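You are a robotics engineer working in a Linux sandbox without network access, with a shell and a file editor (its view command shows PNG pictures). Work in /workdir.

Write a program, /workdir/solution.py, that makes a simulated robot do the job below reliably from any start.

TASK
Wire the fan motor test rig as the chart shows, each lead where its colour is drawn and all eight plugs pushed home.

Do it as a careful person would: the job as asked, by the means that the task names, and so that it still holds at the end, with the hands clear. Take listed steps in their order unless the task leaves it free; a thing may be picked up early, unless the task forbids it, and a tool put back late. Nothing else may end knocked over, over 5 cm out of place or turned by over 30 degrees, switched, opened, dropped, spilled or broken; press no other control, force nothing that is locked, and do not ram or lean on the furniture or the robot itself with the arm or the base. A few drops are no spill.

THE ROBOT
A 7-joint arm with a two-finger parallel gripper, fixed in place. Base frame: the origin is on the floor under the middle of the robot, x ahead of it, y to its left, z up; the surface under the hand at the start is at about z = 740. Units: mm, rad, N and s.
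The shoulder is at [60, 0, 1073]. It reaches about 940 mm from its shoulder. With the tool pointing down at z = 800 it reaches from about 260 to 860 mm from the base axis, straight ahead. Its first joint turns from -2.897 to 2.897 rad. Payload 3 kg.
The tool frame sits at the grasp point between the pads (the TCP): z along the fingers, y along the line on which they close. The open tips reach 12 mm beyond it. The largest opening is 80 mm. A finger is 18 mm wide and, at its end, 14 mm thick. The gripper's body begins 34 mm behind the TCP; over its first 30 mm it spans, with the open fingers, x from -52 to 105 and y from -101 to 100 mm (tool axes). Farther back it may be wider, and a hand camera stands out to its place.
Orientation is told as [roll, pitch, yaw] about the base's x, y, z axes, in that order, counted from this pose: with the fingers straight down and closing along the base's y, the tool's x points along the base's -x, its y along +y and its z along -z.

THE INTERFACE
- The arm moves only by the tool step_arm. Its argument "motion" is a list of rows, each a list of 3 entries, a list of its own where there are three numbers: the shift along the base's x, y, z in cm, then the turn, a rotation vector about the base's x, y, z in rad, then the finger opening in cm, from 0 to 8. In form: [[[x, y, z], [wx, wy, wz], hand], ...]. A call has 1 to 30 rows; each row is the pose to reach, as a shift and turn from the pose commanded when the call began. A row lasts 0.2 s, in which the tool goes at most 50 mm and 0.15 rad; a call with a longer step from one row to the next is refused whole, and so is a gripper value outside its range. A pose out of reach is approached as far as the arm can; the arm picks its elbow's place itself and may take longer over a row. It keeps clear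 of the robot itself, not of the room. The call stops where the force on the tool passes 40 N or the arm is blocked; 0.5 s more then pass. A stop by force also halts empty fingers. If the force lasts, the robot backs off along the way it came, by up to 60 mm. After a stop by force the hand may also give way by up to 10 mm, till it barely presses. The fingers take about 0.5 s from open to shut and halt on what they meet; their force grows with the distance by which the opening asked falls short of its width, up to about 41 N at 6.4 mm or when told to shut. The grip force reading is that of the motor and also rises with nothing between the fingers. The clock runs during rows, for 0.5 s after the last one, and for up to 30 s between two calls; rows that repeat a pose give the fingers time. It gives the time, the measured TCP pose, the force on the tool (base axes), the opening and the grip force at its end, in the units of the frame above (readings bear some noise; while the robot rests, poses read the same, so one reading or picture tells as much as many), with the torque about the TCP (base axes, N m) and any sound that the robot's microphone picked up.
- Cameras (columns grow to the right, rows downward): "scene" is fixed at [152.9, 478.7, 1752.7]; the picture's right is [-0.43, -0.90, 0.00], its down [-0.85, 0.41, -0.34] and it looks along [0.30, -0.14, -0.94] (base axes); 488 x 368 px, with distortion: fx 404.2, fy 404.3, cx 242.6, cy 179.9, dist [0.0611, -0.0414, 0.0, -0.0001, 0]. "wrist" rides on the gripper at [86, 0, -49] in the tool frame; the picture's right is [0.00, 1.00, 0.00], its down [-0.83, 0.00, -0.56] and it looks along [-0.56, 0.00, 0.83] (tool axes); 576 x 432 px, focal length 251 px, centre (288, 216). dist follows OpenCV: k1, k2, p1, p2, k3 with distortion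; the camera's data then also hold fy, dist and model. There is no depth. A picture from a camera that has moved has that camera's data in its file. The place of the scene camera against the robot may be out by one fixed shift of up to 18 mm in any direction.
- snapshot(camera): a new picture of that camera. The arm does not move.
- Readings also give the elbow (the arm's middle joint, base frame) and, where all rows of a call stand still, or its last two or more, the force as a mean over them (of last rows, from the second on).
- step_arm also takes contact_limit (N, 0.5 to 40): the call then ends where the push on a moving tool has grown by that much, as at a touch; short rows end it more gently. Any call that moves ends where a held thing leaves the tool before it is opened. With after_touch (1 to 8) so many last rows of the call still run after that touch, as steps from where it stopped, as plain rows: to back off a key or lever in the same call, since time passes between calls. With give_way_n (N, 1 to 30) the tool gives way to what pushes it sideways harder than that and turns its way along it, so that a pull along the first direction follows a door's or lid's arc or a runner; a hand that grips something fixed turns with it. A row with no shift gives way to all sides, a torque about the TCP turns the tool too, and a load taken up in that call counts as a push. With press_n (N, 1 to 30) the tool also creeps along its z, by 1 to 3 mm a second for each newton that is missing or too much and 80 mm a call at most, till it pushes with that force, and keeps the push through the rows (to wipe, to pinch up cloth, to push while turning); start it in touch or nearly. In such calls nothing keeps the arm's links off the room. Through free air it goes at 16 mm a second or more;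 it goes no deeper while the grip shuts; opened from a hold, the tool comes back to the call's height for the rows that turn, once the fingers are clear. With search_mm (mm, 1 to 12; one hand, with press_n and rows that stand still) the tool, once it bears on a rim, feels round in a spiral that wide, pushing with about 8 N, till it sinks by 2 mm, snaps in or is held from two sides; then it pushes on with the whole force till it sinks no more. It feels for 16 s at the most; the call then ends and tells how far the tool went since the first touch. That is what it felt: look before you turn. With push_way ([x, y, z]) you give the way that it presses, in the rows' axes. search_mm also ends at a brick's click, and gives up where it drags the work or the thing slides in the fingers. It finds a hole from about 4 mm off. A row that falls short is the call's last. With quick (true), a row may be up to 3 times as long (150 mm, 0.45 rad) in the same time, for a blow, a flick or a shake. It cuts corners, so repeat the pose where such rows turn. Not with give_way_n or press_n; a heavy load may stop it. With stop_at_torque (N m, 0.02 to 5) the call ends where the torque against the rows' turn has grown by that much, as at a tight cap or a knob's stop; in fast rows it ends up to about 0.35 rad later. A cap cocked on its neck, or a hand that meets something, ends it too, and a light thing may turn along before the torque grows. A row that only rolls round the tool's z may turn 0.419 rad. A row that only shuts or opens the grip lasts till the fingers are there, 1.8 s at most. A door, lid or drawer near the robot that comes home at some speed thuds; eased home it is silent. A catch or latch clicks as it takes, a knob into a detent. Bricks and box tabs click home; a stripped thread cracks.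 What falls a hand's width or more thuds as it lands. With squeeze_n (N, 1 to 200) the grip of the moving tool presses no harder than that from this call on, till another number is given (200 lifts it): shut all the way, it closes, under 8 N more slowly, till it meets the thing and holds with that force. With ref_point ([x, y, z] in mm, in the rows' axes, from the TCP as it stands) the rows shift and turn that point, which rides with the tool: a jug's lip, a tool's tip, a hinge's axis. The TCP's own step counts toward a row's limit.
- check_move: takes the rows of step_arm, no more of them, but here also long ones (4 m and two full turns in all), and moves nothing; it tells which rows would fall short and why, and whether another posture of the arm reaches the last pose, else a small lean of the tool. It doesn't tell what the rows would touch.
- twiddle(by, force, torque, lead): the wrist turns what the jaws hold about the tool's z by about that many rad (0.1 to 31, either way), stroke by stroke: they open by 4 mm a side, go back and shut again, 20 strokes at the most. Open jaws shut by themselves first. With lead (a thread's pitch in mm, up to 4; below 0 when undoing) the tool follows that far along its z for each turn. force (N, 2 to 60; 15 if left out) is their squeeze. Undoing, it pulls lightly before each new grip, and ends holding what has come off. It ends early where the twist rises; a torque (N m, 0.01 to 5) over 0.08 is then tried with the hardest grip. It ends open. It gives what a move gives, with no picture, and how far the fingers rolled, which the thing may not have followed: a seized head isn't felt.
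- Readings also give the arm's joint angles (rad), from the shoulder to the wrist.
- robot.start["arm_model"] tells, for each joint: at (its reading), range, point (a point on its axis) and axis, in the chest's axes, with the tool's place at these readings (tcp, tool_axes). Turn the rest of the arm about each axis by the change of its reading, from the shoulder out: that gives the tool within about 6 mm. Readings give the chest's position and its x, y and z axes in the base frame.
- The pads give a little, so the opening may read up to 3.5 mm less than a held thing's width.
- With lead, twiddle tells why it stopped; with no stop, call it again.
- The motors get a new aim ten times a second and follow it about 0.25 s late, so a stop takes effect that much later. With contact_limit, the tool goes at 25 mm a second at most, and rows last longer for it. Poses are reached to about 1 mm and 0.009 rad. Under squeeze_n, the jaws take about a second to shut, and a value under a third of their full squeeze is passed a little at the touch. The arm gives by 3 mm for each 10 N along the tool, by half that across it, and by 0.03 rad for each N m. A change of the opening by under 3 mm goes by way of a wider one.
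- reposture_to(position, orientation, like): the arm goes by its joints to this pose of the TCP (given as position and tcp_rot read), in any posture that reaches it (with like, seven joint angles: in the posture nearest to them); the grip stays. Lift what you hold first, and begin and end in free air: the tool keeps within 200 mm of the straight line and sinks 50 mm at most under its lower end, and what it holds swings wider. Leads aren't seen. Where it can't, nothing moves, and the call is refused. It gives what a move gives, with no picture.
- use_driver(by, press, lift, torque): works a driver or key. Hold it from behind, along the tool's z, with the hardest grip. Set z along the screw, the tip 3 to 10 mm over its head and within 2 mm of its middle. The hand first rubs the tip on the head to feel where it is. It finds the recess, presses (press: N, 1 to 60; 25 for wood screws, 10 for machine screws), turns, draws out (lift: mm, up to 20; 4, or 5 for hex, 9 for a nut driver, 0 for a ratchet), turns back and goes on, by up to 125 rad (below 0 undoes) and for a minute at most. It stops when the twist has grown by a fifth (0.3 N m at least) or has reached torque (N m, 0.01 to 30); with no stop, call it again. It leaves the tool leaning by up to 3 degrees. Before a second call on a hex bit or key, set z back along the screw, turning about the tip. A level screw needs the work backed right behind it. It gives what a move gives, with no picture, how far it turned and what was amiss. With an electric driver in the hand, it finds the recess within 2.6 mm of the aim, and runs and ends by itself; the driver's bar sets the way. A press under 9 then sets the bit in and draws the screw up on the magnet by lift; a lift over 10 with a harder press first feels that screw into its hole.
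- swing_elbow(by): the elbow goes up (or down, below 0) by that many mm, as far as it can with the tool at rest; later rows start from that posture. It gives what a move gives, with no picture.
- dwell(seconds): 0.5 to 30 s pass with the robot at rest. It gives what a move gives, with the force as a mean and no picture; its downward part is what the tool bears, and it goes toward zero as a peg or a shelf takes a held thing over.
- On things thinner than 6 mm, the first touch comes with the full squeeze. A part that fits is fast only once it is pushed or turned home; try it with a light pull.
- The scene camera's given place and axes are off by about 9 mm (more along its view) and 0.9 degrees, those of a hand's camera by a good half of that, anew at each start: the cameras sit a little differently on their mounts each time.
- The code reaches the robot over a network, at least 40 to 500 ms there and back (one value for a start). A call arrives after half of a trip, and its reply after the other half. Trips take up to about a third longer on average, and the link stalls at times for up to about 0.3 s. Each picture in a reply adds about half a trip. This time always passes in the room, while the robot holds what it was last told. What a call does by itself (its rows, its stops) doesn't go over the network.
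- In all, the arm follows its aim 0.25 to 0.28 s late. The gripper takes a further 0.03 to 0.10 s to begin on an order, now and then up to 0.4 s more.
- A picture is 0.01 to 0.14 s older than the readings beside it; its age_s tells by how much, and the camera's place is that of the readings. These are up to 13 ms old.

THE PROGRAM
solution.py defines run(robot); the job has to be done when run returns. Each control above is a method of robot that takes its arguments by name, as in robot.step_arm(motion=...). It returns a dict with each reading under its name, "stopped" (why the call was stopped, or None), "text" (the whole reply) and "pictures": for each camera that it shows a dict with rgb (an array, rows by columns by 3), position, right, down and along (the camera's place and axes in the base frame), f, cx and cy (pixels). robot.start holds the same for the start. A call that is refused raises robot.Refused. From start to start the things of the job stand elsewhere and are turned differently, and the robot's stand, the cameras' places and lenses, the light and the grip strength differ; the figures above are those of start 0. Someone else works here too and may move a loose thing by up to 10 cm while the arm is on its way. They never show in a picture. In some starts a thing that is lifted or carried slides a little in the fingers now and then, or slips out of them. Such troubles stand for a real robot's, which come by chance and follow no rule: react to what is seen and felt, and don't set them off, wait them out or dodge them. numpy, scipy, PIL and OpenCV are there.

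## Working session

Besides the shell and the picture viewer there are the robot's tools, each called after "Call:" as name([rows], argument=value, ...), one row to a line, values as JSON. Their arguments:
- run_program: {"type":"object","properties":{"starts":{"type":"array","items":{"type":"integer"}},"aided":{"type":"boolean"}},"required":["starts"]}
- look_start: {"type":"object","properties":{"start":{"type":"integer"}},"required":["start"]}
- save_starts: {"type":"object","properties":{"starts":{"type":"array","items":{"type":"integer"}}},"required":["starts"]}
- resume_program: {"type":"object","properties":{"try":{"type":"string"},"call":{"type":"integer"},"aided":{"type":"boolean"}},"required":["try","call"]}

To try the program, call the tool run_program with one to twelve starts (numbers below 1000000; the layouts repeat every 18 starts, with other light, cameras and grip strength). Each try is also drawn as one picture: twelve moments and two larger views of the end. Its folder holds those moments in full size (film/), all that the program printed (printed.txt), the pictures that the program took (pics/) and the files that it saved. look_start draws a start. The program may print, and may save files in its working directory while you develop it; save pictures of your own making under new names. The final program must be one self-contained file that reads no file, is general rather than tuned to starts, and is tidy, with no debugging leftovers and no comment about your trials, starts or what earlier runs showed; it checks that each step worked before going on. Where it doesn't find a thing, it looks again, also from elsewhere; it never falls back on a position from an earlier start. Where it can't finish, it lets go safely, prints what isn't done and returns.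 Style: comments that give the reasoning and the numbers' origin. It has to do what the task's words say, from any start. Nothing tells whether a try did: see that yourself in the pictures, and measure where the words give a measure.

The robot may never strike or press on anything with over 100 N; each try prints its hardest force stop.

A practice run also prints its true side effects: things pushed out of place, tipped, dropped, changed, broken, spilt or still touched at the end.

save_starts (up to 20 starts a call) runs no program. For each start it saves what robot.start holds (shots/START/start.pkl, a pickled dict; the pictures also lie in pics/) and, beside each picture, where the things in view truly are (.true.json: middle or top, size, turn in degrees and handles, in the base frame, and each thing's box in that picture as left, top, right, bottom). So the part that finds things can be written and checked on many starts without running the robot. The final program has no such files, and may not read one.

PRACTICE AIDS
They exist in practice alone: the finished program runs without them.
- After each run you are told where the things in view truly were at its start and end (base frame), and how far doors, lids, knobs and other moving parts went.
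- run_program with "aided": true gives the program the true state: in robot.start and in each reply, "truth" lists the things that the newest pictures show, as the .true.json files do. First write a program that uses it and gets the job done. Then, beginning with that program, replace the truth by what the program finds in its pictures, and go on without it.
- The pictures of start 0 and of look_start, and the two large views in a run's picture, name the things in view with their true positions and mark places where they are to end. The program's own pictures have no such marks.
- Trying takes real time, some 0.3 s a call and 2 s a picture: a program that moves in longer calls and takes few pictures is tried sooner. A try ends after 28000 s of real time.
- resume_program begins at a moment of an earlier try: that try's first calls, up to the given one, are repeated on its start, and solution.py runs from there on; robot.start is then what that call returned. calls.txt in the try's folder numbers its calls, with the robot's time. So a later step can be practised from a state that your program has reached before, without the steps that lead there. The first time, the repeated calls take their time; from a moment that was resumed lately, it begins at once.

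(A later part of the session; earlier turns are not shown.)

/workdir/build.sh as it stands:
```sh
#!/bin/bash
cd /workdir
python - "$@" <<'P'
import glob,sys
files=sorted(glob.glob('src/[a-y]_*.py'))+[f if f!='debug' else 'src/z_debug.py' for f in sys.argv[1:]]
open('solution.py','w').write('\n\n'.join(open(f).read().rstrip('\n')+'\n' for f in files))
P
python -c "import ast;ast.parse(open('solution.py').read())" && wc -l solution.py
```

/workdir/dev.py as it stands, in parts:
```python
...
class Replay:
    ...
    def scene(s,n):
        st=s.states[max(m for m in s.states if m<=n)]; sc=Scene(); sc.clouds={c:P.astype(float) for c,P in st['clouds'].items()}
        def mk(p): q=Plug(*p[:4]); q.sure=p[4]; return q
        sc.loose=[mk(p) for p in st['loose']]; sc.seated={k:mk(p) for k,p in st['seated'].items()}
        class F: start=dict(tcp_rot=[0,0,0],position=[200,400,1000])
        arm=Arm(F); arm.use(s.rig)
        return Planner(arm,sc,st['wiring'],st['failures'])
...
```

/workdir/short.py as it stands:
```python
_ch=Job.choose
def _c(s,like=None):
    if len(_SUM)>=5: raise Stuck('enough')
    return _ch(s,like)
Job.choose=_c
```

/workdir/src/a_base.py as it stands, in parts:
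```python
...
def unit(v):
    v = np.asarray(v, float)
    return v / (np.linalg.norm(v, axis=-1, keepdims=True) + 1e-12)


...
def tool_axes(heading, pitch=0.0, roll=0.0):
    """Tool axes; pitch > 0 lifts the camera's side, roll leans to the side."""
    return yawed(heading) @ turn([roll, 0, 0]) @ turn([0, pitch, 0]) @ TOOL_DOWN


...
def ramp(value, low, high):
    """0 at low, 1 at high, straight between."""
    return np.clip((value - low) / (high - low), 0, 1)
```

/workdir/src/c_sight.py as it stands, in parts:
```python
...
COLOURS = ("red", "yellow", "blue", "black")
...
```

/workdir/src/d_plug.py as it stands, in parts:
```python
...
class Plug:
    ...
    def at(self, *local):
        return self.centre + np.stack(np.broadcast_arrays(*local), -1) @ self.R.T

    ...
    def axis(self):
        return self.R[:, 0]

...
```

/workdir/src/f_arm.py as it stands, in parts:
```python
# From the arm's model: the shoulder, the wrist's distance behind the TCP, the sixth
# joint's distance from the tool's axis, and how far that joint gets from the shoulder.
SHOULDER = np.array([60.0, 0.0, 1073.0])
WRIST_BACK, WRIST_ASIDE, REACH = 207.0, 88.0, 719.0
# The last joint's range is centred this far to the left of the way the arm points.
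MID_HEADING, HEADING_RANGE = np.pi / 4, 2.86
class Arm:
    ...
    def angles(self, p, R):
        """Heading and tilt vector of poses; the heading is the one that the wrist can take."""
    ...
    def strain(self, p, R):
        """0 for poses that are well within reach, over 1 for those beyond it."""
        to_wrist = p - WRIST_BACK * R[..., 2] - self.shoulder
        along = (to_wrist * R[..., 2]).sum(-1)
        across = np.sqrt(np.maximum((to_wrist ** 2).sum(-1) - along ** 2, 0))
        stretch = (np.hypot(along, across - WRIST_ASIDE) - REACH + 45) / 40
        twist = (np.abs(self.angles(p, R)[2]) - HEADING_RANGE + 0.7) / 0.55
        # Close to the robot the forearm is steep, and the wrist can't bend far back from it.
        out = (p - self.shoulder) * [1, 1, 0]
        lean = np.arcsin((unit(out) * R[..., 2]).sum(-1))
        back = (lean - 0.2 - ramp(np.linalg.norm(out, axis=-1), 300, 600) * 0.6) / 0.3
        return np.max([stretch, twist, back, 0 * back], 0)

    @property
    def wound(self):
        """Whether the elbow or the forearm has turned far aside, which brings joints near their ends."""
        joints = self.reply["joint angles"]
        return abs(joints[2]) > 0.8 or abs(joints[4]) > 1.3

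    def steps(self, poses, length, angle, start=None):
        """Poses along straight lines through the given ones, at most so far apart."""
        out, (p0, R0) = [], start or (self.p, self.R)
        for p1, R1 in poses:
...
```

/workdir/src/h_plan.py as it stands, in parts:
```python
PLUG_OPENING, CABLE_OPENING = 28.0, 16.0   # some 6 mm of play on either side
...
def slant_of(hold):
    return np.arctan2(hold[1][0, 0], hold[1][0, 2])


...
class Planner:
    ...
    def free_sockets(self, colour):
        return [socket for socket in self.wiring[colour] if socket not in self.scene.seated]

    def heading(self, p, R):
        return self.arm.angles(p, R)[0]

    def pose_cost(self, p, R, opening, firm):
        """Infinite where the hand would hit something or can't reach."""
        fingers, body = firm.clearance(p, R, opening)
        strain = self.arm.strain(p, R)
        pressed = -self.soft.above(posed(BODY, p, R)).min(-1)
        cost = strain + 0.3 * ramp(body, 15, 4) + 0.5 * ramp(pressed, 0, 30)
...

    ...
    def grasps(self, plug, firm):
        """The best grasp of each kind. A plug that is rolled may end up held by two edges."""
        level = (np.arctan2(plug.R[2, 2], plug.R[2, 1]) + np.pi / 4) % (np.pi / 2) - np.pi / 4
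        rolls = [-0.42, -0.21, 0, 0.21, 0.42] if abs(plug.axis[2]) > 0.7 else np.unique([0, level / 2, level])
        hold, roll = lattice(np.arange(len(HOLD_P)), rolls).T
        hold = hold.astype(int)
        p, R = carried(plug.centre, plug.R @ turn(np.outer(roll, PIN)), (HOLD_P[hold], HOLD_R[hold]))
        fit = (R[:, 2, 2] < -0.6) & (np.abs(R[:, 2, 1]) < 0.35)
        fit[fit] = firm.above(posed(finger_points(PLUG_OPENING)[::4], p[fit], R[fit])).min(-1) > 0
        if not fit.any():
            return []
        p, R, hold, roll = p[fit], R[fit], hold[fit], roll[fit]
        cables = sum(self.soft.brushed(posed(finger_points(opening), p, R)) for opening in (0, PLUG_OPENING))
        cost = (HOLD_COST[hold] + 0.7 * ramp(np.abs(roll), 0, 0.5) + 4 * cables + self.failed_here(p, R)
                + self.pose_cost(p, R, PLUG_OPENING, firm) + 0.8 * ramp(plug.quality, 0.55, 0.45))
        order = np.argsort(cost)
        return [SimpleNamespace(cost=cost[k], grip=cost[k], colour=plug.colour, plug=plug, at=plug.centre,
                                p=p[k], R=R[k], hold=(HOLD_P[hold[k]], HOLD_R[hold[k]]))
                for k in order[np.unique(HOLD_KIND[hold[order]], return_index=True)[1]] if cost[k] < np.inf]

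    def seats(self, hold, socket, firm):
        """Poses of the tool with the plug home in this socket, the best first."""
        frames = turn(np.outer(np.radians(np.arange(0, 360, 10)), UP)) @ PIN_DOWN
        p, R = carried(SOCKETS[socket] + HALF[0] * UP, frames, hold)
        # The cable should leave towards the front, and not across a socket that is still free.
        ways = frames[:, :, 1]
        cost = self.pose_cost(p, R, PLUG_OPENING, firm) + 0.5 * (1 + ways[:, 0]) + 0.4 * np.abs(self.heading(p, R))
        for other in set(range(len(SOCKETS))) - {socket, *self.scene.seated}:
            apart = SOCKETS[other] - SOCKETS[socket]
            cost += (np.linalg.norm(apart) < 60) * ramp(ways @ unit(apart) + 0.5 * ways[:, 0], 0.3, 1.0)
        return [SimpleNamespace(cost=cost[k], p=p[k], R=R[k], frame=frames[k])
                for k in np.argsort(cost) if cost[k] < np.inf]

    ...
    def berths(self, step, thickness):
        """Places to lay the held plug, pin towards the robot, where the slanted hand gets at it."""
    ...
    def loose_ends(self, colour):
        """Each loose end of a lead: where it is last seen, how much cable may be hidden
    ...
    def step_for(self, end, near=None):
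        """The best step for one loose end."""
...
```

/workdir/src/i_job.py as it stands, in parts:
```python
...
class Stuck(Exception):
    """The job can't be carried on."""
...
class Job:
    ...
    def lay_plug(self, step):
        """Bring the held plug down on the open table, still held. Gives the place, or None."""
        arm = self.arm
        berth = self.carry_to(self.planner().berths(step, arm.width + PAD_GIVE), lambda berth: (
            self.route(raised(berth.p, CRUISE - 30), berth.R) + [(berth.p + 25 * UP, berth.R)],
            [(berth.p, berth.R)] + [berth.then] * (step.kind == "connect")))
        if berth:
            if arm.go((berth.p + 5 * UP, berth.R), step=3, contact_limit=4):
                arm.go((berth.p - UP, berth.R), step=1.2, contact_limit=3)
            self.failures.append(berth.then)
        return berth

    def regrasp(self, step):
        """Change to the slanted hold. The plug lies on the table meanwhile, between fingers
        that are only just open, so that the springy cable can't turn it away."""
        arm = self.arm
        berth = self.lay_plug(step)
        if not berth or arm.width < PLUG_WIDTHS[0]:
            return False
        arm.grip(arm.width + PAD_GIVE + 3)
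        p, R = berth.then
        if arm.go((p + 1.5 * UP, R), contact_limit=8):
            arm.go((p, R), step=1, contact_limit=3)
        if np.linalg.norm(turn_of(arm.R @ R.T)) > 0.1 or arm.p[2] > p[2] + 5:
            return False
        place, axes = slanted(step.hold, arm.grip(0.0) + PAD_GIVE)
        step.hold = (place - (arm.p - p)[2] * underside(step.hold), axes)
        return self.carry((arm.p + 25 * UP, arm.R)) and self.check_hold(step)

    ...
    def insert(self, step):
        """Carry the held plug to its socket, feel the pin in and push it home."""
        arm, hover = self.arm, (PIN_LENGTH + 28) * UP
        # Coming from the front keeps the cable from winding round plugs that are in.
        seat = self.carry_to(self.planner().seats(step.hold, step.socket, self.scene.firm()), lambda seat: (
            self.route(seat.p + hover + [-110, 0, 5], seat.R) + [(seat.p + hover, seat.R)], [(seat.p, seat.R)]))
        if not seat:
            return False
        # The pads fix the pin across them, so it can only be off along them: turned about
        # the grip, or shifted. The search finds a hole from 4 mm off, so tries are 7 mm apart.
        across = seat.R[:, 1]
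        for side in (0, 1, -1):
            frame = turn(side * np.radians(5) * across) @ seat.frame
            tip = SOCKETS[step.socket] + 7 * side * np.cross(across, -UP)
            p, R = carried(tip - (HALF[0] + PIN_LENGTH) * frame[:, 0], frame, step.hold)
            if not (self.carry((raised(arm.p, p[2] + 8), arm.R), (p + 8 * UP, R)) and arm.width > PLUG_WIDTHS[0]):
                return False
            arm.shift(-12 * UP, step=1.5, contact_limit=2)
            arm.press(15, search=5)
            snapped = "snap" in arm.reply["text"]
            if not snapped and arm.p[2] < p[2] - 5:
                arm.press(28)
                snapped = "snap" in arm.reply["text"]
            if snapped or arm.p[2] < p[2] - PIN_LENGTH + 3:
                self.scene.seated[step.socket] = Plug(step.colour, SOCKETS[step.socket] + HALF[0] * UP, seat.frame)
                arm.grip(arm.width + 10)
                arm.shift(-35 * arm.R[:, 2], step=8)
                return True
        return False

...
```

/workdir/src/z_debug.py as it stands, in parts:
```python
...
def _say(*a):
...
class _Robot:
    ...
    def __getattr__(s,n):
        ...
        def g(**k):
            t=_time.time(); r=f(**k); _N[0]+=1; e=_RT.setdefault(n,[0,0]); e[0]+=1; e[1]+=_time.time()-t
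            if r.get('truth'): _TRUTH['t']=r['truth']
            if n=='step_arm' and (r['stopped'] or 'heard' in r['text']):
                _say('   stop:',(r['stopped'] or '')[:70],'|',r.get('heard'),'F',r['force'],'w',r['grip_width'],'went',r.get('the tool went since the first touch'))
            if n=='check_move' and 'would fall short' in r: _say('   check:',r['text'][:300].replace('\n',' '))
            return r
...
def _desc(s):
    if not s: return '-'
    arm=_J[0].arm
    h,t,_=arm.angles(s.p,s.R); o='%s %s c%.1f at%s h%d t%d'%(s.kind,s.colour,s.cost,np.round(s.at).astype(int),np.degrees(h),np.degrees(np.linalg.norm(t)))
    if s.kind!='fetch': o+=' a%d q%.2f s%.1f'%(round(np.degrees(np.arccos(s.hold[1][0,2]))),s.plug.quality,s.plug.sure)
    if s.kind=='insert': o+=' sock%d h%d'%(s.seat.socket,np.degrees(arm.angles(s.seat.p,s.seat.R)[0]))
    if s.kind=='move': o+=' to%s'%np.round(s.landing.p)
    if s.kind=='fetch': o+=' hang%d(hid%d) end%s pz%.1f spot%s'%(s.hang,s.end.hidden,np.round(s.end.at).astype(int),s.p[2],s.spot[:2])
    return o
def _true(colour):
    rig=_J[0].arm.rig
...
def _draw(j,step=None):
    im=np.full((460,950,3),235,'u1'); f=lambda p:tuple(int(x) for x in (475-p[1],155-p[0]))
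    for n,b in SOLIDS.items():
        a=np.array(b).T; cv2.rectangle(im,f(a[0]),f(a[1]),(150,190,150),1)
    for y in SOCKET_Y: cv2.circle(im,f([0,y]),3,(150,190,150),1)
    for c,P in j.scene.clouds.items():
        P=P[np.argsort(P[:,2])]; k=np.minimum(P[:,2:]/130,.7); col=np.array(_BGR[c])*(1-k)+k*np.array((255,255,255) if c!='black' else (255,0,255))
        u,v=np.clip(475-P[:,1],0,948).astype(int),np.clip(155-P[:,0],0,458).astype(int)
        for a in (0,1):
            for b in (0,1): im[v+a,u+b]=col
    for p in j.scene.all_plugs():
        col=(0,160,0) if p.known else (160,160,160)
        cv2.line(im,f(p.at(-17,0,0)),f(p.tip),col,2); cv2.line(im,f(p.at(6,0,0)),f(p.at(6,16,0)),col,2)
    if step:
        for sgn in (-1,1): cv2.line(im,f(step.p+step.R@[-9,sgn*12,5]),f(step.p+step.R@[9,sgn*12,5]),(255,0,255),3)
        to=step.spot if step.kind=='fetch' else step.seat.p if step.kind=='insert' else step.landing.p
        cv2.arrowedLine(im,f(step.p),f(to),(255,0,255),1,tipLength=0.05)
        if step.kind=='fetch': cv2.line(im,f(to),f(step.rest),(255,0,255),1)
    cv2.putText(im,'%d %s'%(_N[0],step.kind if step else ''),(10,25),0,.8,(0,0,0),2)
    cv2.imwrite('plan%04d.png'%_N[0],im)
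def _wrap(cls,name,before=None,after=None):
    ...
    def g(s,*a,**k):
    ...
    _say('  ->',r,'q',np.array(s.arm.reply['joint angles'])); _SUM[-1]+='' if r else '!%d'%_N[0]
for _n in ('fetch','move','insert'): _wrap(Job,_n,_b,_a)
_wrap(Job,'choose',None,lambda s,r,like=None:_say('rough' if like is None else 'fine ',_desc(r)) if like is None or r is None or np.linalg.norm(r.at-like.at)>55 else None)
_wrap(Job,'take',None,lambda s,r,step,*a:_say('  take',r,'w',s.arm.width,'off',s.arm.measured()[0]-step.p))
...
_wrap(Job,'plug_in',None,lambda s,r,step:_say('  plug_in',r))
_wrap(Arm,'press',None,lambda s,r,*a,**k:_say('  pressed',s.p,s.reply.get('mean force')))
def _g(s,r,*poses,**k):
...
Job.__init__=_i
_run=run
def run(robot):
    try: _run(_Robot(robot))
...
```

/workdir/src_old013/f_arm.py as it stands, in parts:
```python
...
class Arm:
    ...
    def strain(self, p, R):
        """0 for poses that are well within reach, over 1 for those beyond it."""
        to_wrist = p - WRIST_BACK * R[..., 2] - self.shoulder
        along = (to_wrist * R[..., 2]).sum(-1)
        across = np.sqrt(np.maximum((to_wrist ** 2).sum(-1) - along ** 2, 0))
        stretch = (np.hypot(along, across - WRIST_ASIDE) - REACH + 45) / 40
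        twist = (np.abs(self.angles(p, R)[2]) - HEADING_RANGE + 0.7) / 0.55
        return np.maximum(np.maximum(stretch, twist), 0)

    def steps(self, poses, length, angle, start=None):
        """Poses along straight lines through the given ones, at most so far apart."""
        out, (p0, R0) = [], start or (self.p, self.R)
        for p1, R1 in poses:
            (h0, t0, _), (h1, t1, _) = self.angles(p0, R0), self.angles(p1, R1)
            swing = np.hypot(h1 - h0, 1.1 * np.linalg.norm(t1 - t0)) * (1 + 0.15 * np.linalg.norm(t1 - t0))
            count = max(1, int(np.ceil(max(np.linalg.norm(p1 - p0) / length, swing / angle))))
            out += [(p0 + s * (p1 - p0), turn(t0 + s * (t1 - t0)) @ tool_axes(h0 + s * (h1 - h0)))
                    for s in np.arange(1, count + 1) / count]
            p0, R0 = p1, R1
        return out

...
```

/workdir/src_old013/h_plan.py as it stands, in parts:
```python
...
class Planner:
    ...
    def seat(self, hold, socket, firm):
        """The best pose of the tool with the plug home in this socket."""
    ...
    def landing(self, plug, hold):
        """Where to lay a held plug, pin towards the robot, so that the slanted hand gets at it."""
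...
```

```bash
cd /workdir && python - <<'P'
s=open('/workdir/src/f_arm.py').read()
a=s.index('        # Close to the robot the forearm'); b=s.index('    @property\n    def wound')
s=s[:a]+'''        return np.maximum(np.maximum(stretch, twist), 0)

    def bent_back(self, p, R):
        """0 where the wrist is straight or bent down, 1 at its stop (0.58 rad back), elbow up."""
        out = (p - self.shoulder) * [1, 1, 0]
        lean = np.arctan2((unit(out) * R[..., 2]).sum(-1), -R[..., 2, 2])
        wrist = (np.linalg.norm(out, axis=-1) + 1j * (p[..., 2] - self.shoulder[2])
                 + np.exp(1j * lean) * (1j * WRIST_BACK - WRIST_ASIDE))
        span = np.abs(wrist)
        fold = np.arccos(np.clip((FOREARM ** 2 + span ** 2 - UPPER_ARM ** 2) / (2 * FOREARM * span), -1, 1))
        return np.maximum(lean + fold + FOREARM_KINK - np.angle(wrist) - np.pi / 2, 0) / 0.58

'''+s[b:]
s=s.replace('''# From the arm's model: the shoulder, the wrist's distance behind the TCP, the sixth
# joint's distance from the tool's axis, and how far that joint gets from the shoulder.
SHOULDER = np.array([60.0, 0.0, 1073.0])
WRIST_BACK, WRIST_ASIDE, REACH = 207.0, 88.0, 719.0
''','''# From the arm's model: the shoulder, the sixth joint's place behind the TCP and beside
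# the tool's axis, the two long links, and the fifth axis' angle to the forearm.
SHOULDER = np.array([60.0, 0.0, 1073.0])
WRIST_BACK, WRIST_ASIDE = 207.0, 88.0
UPPER_ARM, FOREARM, FOREARM_KINK = 326.6, 392.8, 0.21
''').replace('- REACH + 45','- UPPER_ARM - FOREARM + 45')
open('/workdir/src/f_arm.py','w').write(s)
s=open('/workdir/src/h_plan.py').read()
s=s.replace('''+ 0.8 * ramp(plug.quality, 0.55, 0.45))''','''+ 3 * ramp(self.arm.bent_back(p, R), 0.3, 0.9)
                + 0.5 * ramp(plug.quality, 0.55, 0.45))''')
s=s.replace('''        cost = self.pose_cost(p, R, PLUG_OPENING, firm) + 0.5 * (1 + ways[:, 0]) + 0.4 * np.abs(self.heading(p, R))
''','''        cost = (self.pose_cost(p, R, PLUG_OPENING, firm) + 0.5 * (1 + ways[:, 0])
                + 0.4 * np.abs(self.heading(p, R)) + 0.5 * self.arm.bent_back(p, R))
''')
open('/workdir/src/h_plan.py','w').write(s)

s=open('/workdir/src/z_debug.py').read()
s=s.replace("""round(np.degrees(np.arccos(s.hold[1][0,2])))""","round(np.degrees(slant_of(s.hold)))")
s=s.replace("""    if s.kind=='insert': o+=' sock%d h%d'%(s.seat.socket,np.degrees(arm.angles(s.seat.p,s.seat.R)[0]))
    if s.kind=='move': o+=' to%s'%np.round(s.landing.p)
""","""    if s.kind=='connect': o+=' sock%d'%s.socket
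""")
s=s.replace("step.seat.p if step.kind=='insert' else step.landing.p","SOCKETS[step.socket]")
s=s.replace("('fetch','move','insert')","('fetch','turn_round','connect')")
s=s.replace("_wrap(Job,'choose',","_wrap(Planner,'choose',")
a=s.index('def _h('); b=s.index("_wrap(Arm,'press'")
s=s[:a]+'''def _held(s,step):
    R=s.arm.R@step.hold[1].T; p=Plug(step.colour,s.arm.p-R@step.hold[0],R); T=_true(p.colour)
    if not T: return ''
    rig=s.arm.rig; o=min([o for o in _TRUTH['t'] if o['name'].startswith(p.colour) and 'plug' in o['name']],key=lambda o:np.linalg.norm((np.array(o['centre'])-[*rig.t[:2],740])@rig.R-p.centre))
    return 'terr%s dt%d'%((p.at(9,4.5,0)-(np.array(o['centre'])-[*rig.t[:2],740])@rig.R)@R,np.degrees(np.arccos(-p.axis[2]))-o['tilt'])
_ck=Job.check_hold
def _h(s,step):
    h0=step.hold[0].copy(); r=_ck(s,step)
    _say('  held',r,'w',s.arm.width,'slid %.1f'%(step.hold[0]-h0)[0],_held(s,step))
    _LOG.append(('held',_N[0],step.colour,step.hold,s.arm.width)); return r
Job.check_hold=_h
_wrap(Job,'insert',None,lambda s,r,step:_say('  insert',r))
_wrap(Job,'regrasp',None,lambda s,r,step:_say('  regrasp',r,'w',s.arm.width))
_wrap(Job,'lay_plug',None,lambda s,r,step:_say('  laid',r and (np.round(r.p),'c%.1f'%r.cost,'dz%.1f'%(s.arm.p-r.p)[2],'h%d'%np.degrees(s.arm.angles(r.p,r.R)[0]))))
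_wrap(Job,'carry_to',None,lambda s,r,places,f:_say('  carry_to FAILED',len(places)) if not r else _say('  seat h%d c%.1f'%(np.degrees(s.arm.angles(r.p,r.R)[0]),r.cost)) if hasattr(r,'frame') else None)
'''+s[b:]
s=s.replace("""_say('  pressed',s.p,s.reply.get('mean force')))""","""_say('  pressed',s.p,s.reply['force'],s.reply.get('heard'),s.reply.get('the tool went since the first touch'),(s.reply['stopped'] or '')[17:50]))""")
s=s.replace("""if n=='step_arm' and (r['stopped'] or 'heard' in r['text']):
                _say('   stop:',(r['stopped'] or '')[:70],'|',r.get('heard'),'F',r['force'],'w',r['grip_width'],'went',r.get('the tool went since the first touch'))""","""if n=='step_arm' and (r['stopped'] or 'heard' in r['text']) and 'press_n' not in k:
                _say('   stop:','CONTACT' if 'changed by as much' in (r['stopped'] or '') else (r['stopped'] or '')[:70],r.get('heard',''),'F',r['force'],'w',r['grip_width'])""")
s=s.replace("_run=run\n","""_CAP=[99,99]
_pl=Job.look_closely
def _lc(s,p):
    if len(_SUM)>=_CAP[0] or sum('!' in x for x in _SUM)>=_CAP[1]: raise Stuck('cap')
    return _pl(s,p)
Job.look_closely=_lc
_run=run
""")
open('/workdir/src/z_debug.py','w').write(s)
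P
cat > t22.py <<'P'
from dev import *
for d in sorted(glob.glob(f'/workdir/runs/{sys.argv[1]}_*')):
    R=Replay(d); n=sorted(R.states)[int(sys.argv[2])]; pl=R.scene(n); pl.arm.p,pl.arm.R=np.array([-200,0,150.]),tool_axes(0)
    t=time.time(); o=[]
    for c in COLOURS:
        if pl.free_sockets(c):
            for e in pl.loose_ends(c):
                s=pl.step_for(e)
                o.append('%s:%s'%(c[:3],s and '%s%.1f'%(s.kind[0],s.cost)+('a%d'%round(np.degrees(slant_of(s.hold))) if s.kind!='fetch' else 'h%d'%s.hang)))
                if s and s.kind=='connect': b=pl.berths(s,14.); o[-1]+='[b%.1f]'%b[0].cost if b else '[NONE]'
    print(d[-7:],' '.join(o),'%.1fs'%(time.time()-t))
P
python t22.py 013 0; python t22.py 013 5
```

```text
_start0 red:f2.9h96 red:f2.8h78 yel:f4.4h53 yel:f4.0h106 blu:f3.8h122 blu:f3.7h60 bla:f3.9h183 bla:f3.0h83 1.8s
_start1 red:f3.3h130 red:f2.7h58 yel:f3.4h71 yel:f3.5h120 blu:c2.9a70[b0.4] blu:None bla:f2.7h52 bla:f3.4h148 1.6s
start10 red:c1.8a90[b0.8] red:f4.9h124 yel:c0.8a15[b1.3] yel:f6.0h256 blu:c1.8a90[b0.8] blu:c1.8a15[b0.9] bla:c0.3a0[b1.0] bla:f3.6h125 2.7s
start13 red:c-0.3a15[b0.9] red:f3.1h61 yel:c-0.7a15[b1.1] yel:f2.6h61 blu:c1.7a110[b0.4] blu:f3.6h60 bla:f3.5h162 bla:f3.6h82 2.1s
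start15 red:f5.1h123 red:f3.0h65 yel:c-0.2a15[b0.6] yel:c1.0a90[b0.6] blu:c2.8a90[b0.5] blu:c1.9a90[b0.5] bla:f2.9h35 bla:c1.7a110[b1.3] 1.8s
_start2 red:c-0.5a0[b0.7] red:c0.7a15[b1.1] yel:c0.1a15[b0.5] yel:f4.6h168 blu:f3.8h144 blu:f2.9h58 bla:f3.6h73 bla:f3.4h105 2.5s
_start3 red:c2.1a90[b0.8] red:f4.0h60 yel:f4.2h123 yel:c1.4a42[b0.7] blu:f3.9h154 blu:c3.5a90[b0.5] bla:f3.3h123 bla:f3.2h39 2.8s
_start5 red:f2.6h61 red:c1.6a90[b0.7] yel:c1.1a15[b0.4] yel:c1.9a70[b0.7] blu:f3.2h105 blu:f3.3h140 bla:f5.6h42 bla:c2.6a90[b0.4] 1.9s
_start6 red:c0.3a0[b0.6] red:f5.2h133 yel:f2.9h30 yel:c0.1a0[b0.9] blu:c-0.6a15[b0.6] blu:c1.5a90[b0.4] bla:c-0.4a0[b1.2] bla:f3.5h38 2.5s
_start8 red:f3.7h151 red:f2.9h85 yel:c-0.4a15[b0.4] yel:f5.4h260 blu:c3.1a110[b0.8] blu:c1.0a15[b0.8] bla:f3.9h142 bla:f4.9h212 2.3s
_start0 red:f3.1h114 red:f2.6h158 yel:f3.1h44 yel:f4.0h108 blu:f3.8h122 blu:f3.7h60 bla:f4.3h204 bla:f3.1h104 1.6s
_start1 red:c0.9a90[b0.9] red:c2.0a90[b0.4] yel:f2.9h54 yel:f3.1h53 blu:c2.9a70[b0.4] blu:None bla:f3.2h56 bla:f2.7h60 1.7s
start10 red:f4.6h104 red:f2.6h63 yel:f10.5h86 yel:None blu:c2.4a90[b0.9] bla:f5.4h257 bla:f2.9h45 1.9s
start13 red:c1.6a90[b0.6] yel:f3.8h71 blu:f4.1h95 blu:c1.6a90[b0.7] bla:f4.7h31 bla:f4.6h168 1.4s
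start15 red:f3.7h84 red:f3.0h65 yel:f4.6h45 yel:c1.1a48[b1.1] blu:f6.2h156 blu:c3.1a90[b2.1] bla:c1.4a90[b0.9] bla:c0.2a90[b0.9] 1.5s
_start2 red:f2.7h52 yel:f4.1h112 blu:c2.0a90[b1.1] bla:c3.9a90[b1.6] bla:f3.4h101 1.5s
_start3 red:f2.9h96 yel:f4.3h138 yel:f4.4h64 blu:f3.9h154 blu:c3.5a90[b0.5] bla:f3.3h146 bla:f3.2h39 1.8s
_start5 red:f2.6h58 red:f3.3h125 yel:f3.9h81 yel:f4.4h110 blu:f3.2h110 blu:f3.3h137 bla:f5.6h42 bla:c2.7a90[b0.4] 2.1s
_start6 red:f5.8h170 yel:f4.2h100 yel:f3.2h109 blu:f3.0h61 bla:f4.1h98 1.3s
_start8 red:c1.4a70[b0.5] red:f2.9h91 yel:f4.5h216 blu:f3.7h64 bla:f3.1h38 bla:f3.0h64 1.6s
```

```bash
cd /workdir && python - <<'P'
s=open('/workdir/src/i_job.py').read()
s=s.replace("            self.failures.append(berth.then)\n","")
s=s.replace("""arm.p[2] > p[2] + 5:
            return False""","""arm.p[2] > p[2] + 5:
            self.failures.append(berth.then)
            return False""")
open('/workdir/src/i_job.py','w').write(s)
P
echo "_CAP[:]=[7,4]" > short.py; ./build.sh debug short.py
```

```text
1756 solution.py
```

Call:
run_program(starts=[0,1,3,5,10,13,15,6], aided=true)

```text
start 0: the program ran to its end; ended at 648 s after 341 calls; force stops 0; side effects: none; picture: runs/014_start0/film.png
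truly, at the start (base frame, mm): red test lead middle [305.0, 566.0, 760.0]; red plug middle [276.0, 709.0, 747.0], turned -123.0 degrees; red plug middle [395.0, 572.0, 747.0], turned -53.0 degrees; yellow test lead middle [353.0, 519.0, 755.0]; yellow plug middle [278.0, 662.0, 748.0], turned -51.0 degrees; yellow plug middle [446.0, 522.0, 747.0], turned 28.0 degrees; blue test lead middle [774.0, 255.0, 783.0]; blue plug middle [821.0, 161.0, 747.0], turned -85.0 degrees; blue plug middle [714.0, 253.0, 747.0], turned -134.0 degrees; black test lead middle [562.0, 412.0, 783.0]; black plug middle [612.0, 368.0, 747.0], turned 79.0 degrees; black plug middle [550.0, 442.0, 766.0], turned 144.0 degrees
truly, at the end (base frame, mm): red test lead middle [406.0, 513.0, 768.0]; red plug middle [426.0, 611.0, 800.0], turned -4.0 degrees; red plug middle [398.0, 576.0, 747.0], turned 61.0 degrees; yellow test lead middle [401.0, 484.0, 777.0]; yellow plug middle [395.0, 644.0, 800.0], turned 11.0 degrees; yellow plug middle [417.0, 431.0, 762.0], turned -89.0 degrees; blue test lead middle [774.0, 255.0, 783.0]; blue plug middle [821.0, 161.0, 747.0], turned -85.0 degrees; blue plug middle [714.0, 253.0, 747.0], turned -134.0 degrees; black test lead middle [562.0, 412.0, 783.0]; black plug middle [612.0, 368.0, 747.0], turned 79.0 degrees; black plug middle [550.0, 442.0, 766.0], turned 144.0 degrees; wiring chart middle [780.0, 598.0, 890.0], turned -47.0 degrees
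Not done: cap
seated 2 Fred Cred Cyel Fyel!193 Fyel!235 Fyel Fyel | calls 341 sim 647 real 850

start 1: the program ran to its end; ended at 676 s after 343 calls; force stops 0; side effects: none; picture: runs/014_start1/film.png
truly, at the start (base frame, mm): red test lead middle [139.0, 456.0, 739.0]; red plug middle [152.0, 494.0, 747.0], turned 136.0 degrees; red plug middle [192.0, 514.0, 748.0], turned 113.0 degrees; yellow test lead middle [308.0, 556.0, 767.0]; yellow plug middle [287.0, 681.0, 747.0], turned 98.0 degrees; yellow plug middle [409.0, 436.0, 770.0], turned -45.0 degrees; blue test lead middle [797.0, 271.0, 750.0]; blue plug middle [718.0, 225.0, 747.0], turned -68.0 degrees; blue plug middle [753.0, 165.0, 747.0], turned -139.0 degrees; black test lead middle [481.0, 328.0, 755.0]; black plug middle [471.0, 433.0, 749.0], turned 137.0 degrees; black plug middle [583.0, 322.0, 752.0], turned -137.0 degrees
truly, at the end (base frame, mm): red test lead middle [374.0, 494.0, 769.0]; red plug middle [430.0, 537.0, 800.0], turned -6.0 degrees; red plug middle [401.0, 601.0, 797.0], turned -13.0 degrees; yellow test lead middle [237.0, 658.0, 764.0]; yellow plug middle [281.0, 690.0, 747.0], turned -126.0 degrees; yellow plug middle [320.0, 645.0, 800.0], turned -43.0 degrees; blue test lead middle [797.0, 271.0, 750.0]; blue plug middle [718.0, 225.0, 747.0], turned -68.0 degrees; blue plug middle [753.0, 165.0, 747.0], turned -139.0 degrees; black test lead middle [458.0, 298.0, 755.0]; black plug middle [471.0, 425.0, 747.0], turned 68.0 degrees; black plug middle [558.0, 193.0, 753.0], turned 168.0 degrees
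Not done: cap
seated 3 Cyel Fred Cred Cred Fbla Fbla Fbla | calls 343 sim 676 real 820

start 3: the program ran to its end; ended at 628 s after 337 calls; force stops 0; side effects: none; picture: runs/014_start3/film.png
truly, at the start (base frame, mm): red test lead middle [325.0, 463.0, 762.0]; red plug middle [476.0, 431.0, 747.0], turned 26.0 degrees; red plug middle [244.0, 557.0, 748.0], turned 167.0 degrees; yellow test lead middle [487.0, 358.0, 768.0]; yellow plug middle [546.0, 346.0, 773.0], turned 107.0 degrees; yellow plug middle [527.0, 371.0, 764.0], turned 113.0 degrees; blue test lead middle [718.0, 93.0, 747.0]; blue plug middle [780.0, 61.0, 748.0], turned 97.0 degrees; blue plug middle [800.0, 92.0, 749.0], turned 53.0 degrees; black test lead middle [662.0, 179.0, 761.0]; black plug middle [705.0, 67.0, 753.0], turned -131.0 degrees; black plug middle [593.0, 302.0, 747.0], turned -144.0 degrees
truly, at the end (base frame, mm): red test lead middle [409.0, 370.0, 772.0]; red plug middle [480.0, 431.0, 747.0], turned -144.0 degrees; red plug middle [359.0, 433.0, 749.0], turned -174.0 degrees; yellow test lead middle [550.0, 366.0, 782.0]; yellow plug middle [611.0, 355.0, 800.0], turned -3.0 degrees; yellow plug middle [540.0, 363.0, 747.0], turned -169.0 degrees; blue test lead middle [718.0, 93.0, 747.0]; blue plug middle [780.0, 61.0, 748.0], turned 97.0 degrees; blue plug middle [800.0, 92.0, 749.0], turned 53.0 degrees; black test lead middle [662.0, 179.0, 761.0]; black plug middle [705.0, 67.0, 753.0], turned -131.0 degrees; black plug middle [593.0, 302.0, 747.0], turned -144.0 degrees; wiring chart middle [751.0, 550.0, 890.0], turned -44.0 degrees
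Not done: cap
seated 1 Cred!60 Cred!111 Cyel Cred!205 Fred Fred Fred | calls 337 sim 628 real 783

start 5: the program ran to its end; ended at 507 s after 254 calls; force stops 0; side effects: none; picture: runs/014_start5/film.png
truly, at the start (base frame, mm): red test lead middle [249.0, 591.0, 747.0]; red plug middle [226.0, 674.0, 747.0], turned 102.0 degrees; red plug middle [233.0, 714.0, 747.0], turned -67.0 degrees; yellow test lead middle [444.0, 574.0, 784.0]; yellow plug middle [347.0, 681.0, 747.0], turned -76.0 degrees; yellow plug middle [565.0, 442.0, 766.0], turned 117.0 degrees; blue test lead middle [613.0, 277.0, 759.0]; blue plug middle [680.0, 356.0, 750.0], turned -65.0 degrees; blue plug middle [699.0, 271.0, 752.0], turned -155.0 degrees; black test lead middle [819.0, 91.0, 776.0]; black plug middle [843.0, 155.0, 747.0], turned 170.0 degrees; black plug middle [788.0, 161.0, 747.0], turned -26.0 degrees
truly, at the end (base frame, mm): red test lead middle [432.0, 442.0, 772.0]; red plug middle [302.0, 380.0, 747.0], turned 109.0 degrees; red plug middle [426.0, 611.0, 800.0], turned -6.0 degrees; yellow test lead middle [444.0, 574.0, 784.0]; yellow plug middle [347.0, 681.0, 747.0], turned -76.0 degrees; yellow plug middle [565.0, 442.0, 766.0], turned 117.0 degrees; blue test lead middle [613.0, 277.0, 759.0]; blue plug middle [680.0, 356.0, 750.0], turned -65.0 degrees; blue plug middle [699.0, 271.0, 752.0], turned -155.0 degrees; black test lead middle [819.0, 91.0, 776.0]; black plug middle [843.0, 155.0, 747.0], turned 170.0 degrees; black plug middle [788.0, 161.0, 747.0], turned -26.0 degrees; wiring chart middle [753.0, 672.0, 890.0], turned -42.0 degrees
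Not done: cap
seated 1 Cyel!40 Cred Cred!137 Cred!184 Cred!233 | calls 254 sim 506 real 622

start 10: the program ran to its end; ended at 728 s after 388 calls; force stops 0; side effects: none; picture: runs/014_start10/film.png
truly, at the start (base frame, mm): red test lead middle [558.0, -47.0, 768.0]; red plug middle [542.0, -55.0, 771.0], turned 23.0 degrees; red plug middle [591.0, -184.0, 747.0], turned 61.0 degrees; yellow test lead middle [575.0, -251.0, 764.0]; yellow plug middle [585.0, -403.0, 747.0], turned -3.0 degrees; yellow plug middle [582.0, -128.0, 769.0], turned 82.0 degrees; blue test lead middle [496.0, -372.0, 755.0]; blue plug middle [588.0, -215.0, 766.0], turned 78.0 degrees; blue plug middle [502.0, -524.0, 747.0], turned 173.0 degrees; black test lead middle [525.0, -257.0, 763.0]; black plug middle [577.0, -336.0, 770.0], turned 74.0 degrees; black plug middle [548.0, -291.0, 770.0], turned -90.0 degrees
truly, at the end (base frame, mm): red test lead middle [617.0, -47.0, 784.0]; red plug middle [633.0, 37.0, 814.0], turned -140.0 degrees; red plug middle [580.0, -183.0, 751.0], turned -18.0 degrees; yellow test lead middle [592.0, -290.0, 782.0]; yellow plug middle [584.0, -413.0, 747.0], turned 165.0 degrees; yellow plug middle [642.0, -228.0, 800.0], turned 90.0 degrees; blue test lead middle [568.0, -377.0, 775.0]; blue plug middle [641.0, -275.0, 800.0], turned 80.0 degrees; blue plug middle [595.0, -392.0, 798.0], turned 0.0 degrees; black test lead middle [529.0, -263.0, 762.0]; black plug middle [572.0, -359.0, 774.0], turned 90.0 degrees; black plug middle [547.0, -291.0, 770.0], turned -92.0 degrees; wiring chart middle [894.0, -218.0, 890.0], turned -86.0 degrees
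Not done: cap
seated 3 Cblu Cyel Cred!147 Cred!199 Cblu Cred!307 Cred!364 | calls 388 sim 728 real 935

start 13: the program ran to its end; ended at 687 s after 334 calls; force stops 0; side effects: none; picture: runs/014_start13/film.png
truly, at the start (base frame, mm): red test lead middle [344.0, 555.0, 754.0]; red plug middle [392.0, 665.0, 747.0], turned 87.0 degrees; red plug middle [450.0, 535.0, 766.0], turned -134.0 degrees; yellow test lead middle [430.0, 382.0, 755.0]; yellow plug middle [494.0, 484.0, 749.0], turned -131.0 degrees; yellow plug middle [515.0, 401.0, 770.0], turned -45.0 degrees; blue test lead middle [719.0, 126.0, 759.0]; blue plug middle [790.0, 114.0, 747.0], turned 139.0 degrees; blue plug middle [687.0, 285.0, 750.0], turned -131.0 degrees; black test lead middle [620.0, 284.0, 763.0]; black plug middle [591.0, 391.0, 754.0], turned 121.0 degrees; black plug middle [703.0, 321.0, 766.0], turned -94.0 degrees
truly, at the end (base frame, mm): red test lead middle [388.0, 533.0, 759.0]; red plug middle [392.0, 666.0, 747.0], turned -70.0 degrees; red plug middle [532.0, 506.0, 800.0], turned -95.0 degrees; yellow test lead middle [474.0, 359.0, 762.0]; yellow plug middle [428.0, 435.0, 747.0], turned -126.0 degrees; yellow plug middle [642.0, 396.0, 800.0], turned -94.0 degrees; blue test lead middle [691.0, 190.0, 769.0]; blue plug middle [754.0, 285.0, 800.0], turned 14.0 degrees; blue plug middle [697.0, 278.0, 751.0], turned -170.0 degrees; black test lead middle [616.0, 281.0, 763.0]; black plug middle [590.0, 391.0, 752.0], turned 132.0 degrees; black plug middle [701.0, 318.0, 765.0], turned -97.0 degrees
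Not done: cap
seated 3 Cyel Cred Cblu!157 Cblu Fyel Fyel Fyel | calls 334 sim 686 real 860

start 15: the program ran to its end; ended at 830 s after 436 calls; force stops 0; side effects: none; picture: runs/014_start15/film.png
truly, at the start (base frame, mm): red test lead middle [371.0, 555.0, 760.0]; red plug middle [319.0, 719.0, 747.0], turned -71.0 degrees; red plug middle [530.0, 443.0, 748.0], turned -166.0 degrees; yellow test lead middle [336.0, 524.0, 750.0]; yellow plug middle [189.0, 674.0, 747.0], turned 145.0 degrees; yellow plug middle [465.0, 496.0, 768.0], turned 56.0 degrees; blue test lead middle [651.0, 52.0, 753.0]; blue plug middle [654.0, 82.0, 747.0], turned -164.0 degrees; blue plug middle [698.0, 156.0, 747.0], turned 132.0 degrees; black test lead middle [445.0, 285.0, 745.0]; black plug middle [440.0, 387.0, 747.0], turned 92.0 degrees; black plug middle [493.0, 381.0, 747.0], turned 11.0 degrees
truly, at the end (base frame, mm): red test lead middle [371.0, 555.0, 760.0]; red plug middle [318.0, 719.0, 747.0], turned -69.0 degrees; red plug middle [530.0, 443.0, 748.0], turned -166.0 degrees; yellow test lead middle [459.0, 508.0, 783.0]; yellow plug middle [576.0, 462.0, 800.0], turned -5.0 degrees; yellow plug middle [358.0, 679.0, 800.0], turned -3.0 degrees; blue test lead middle [594.0, 315.0, 770.0]; blue plug middle [607.0, 429.0, 800.0], turned -15.0 degrees; blue plug middle [683.0, 355.0, 800.0], turned 4.0 degrees; black test lead middle [419.0, 408.0, 761.0]; black plug middle [498.0, 539.0, 800.0], turned -5.0 degrees; black plug middle [436.0, 308.0, 747.0], turned -128.0 degrees; wiring chart middle [762.0, 632.0, 890.0], turned -39.0 degrees
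Not done: cap
seated 5 Cyel Cbla Cbla!166 Cbla!223 Cblu Cblu Cyel | calls 436 sim 830 real 1058

start 6: the program ran to its end; ended at 566 s after 321 calls; force stops 0; side effects: none; picture: runs/014_start6/film.png
truly, at the start (base frame, mm): red test lead middle [311.0, 472.0, 765.0]; red plug middle [405.0, 429.0, 766.0], turned -74.0 degrees; red plug middle [294.0, 541.0, 747.0], turned -129.0 degrees; yellow test lead middle [353.0, 361.0, 755.0]; yellow plug middle [372.0, 500.0, 766.0], turned -5.0 degrees; yellow plug middle [494.0, 342.0, 766.0], turned -48.0 degrees; blue test lead middle [601.0, 108.0, 753.0]; blue plug middle [709.0, 120.0, 748.0], turned -130.0 degrees; blue plug middle [628.0, 174.0, 770.0], turned -45.0 degrees; black test lead middle [449.0, 247.0, 755.0]; black plug middle [471.0, 303.0, 770.0], turned -45.0 degrees; black plug middle [563.0, 262.0, 767.0], turned 171.0 degrees
truly, at the end (base frame, mm): red test lead middle [330.0, 464.0, 771.0]; red plug middle [427.0, 467.0, 800.0], turned -49.0 degrees; red plug middle [295.0, 541.0, 747.0], turned -135.0 degrees; yellow test lead middle [386.0, 363.0, 770.0]; yellow plug middle [359.0, 489.0, 753.0], turned -17.0 degrees; yellow plug middle [537.0, 357.0, 802.0], turned -56.0 degrees; blue test lead middle [534.0, 181.0, 760.0]; blue plug middle [532.0, 59.0, 747.0], turned 48.0 degrees; blue plug middle [570.0, 324.0, 800.0], turned -44.0 degrees; black test lead middle [432.0, 327.0, 762.0]; black plug middle [460.0, 434.0, 800.0], turned -43.0 degrees; black plug middle [569.0, 264.0, 760.0], turned -173.0 degrees; wiring chart middle [737.0, 519.0, 890.0], turned -39.0 degrees
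Not done: cap
seated 4 Cblu Cyel Cbla!136 Cred!167 Cbla Cblu!259 Cred | calls 321 sim 566 real 771
```

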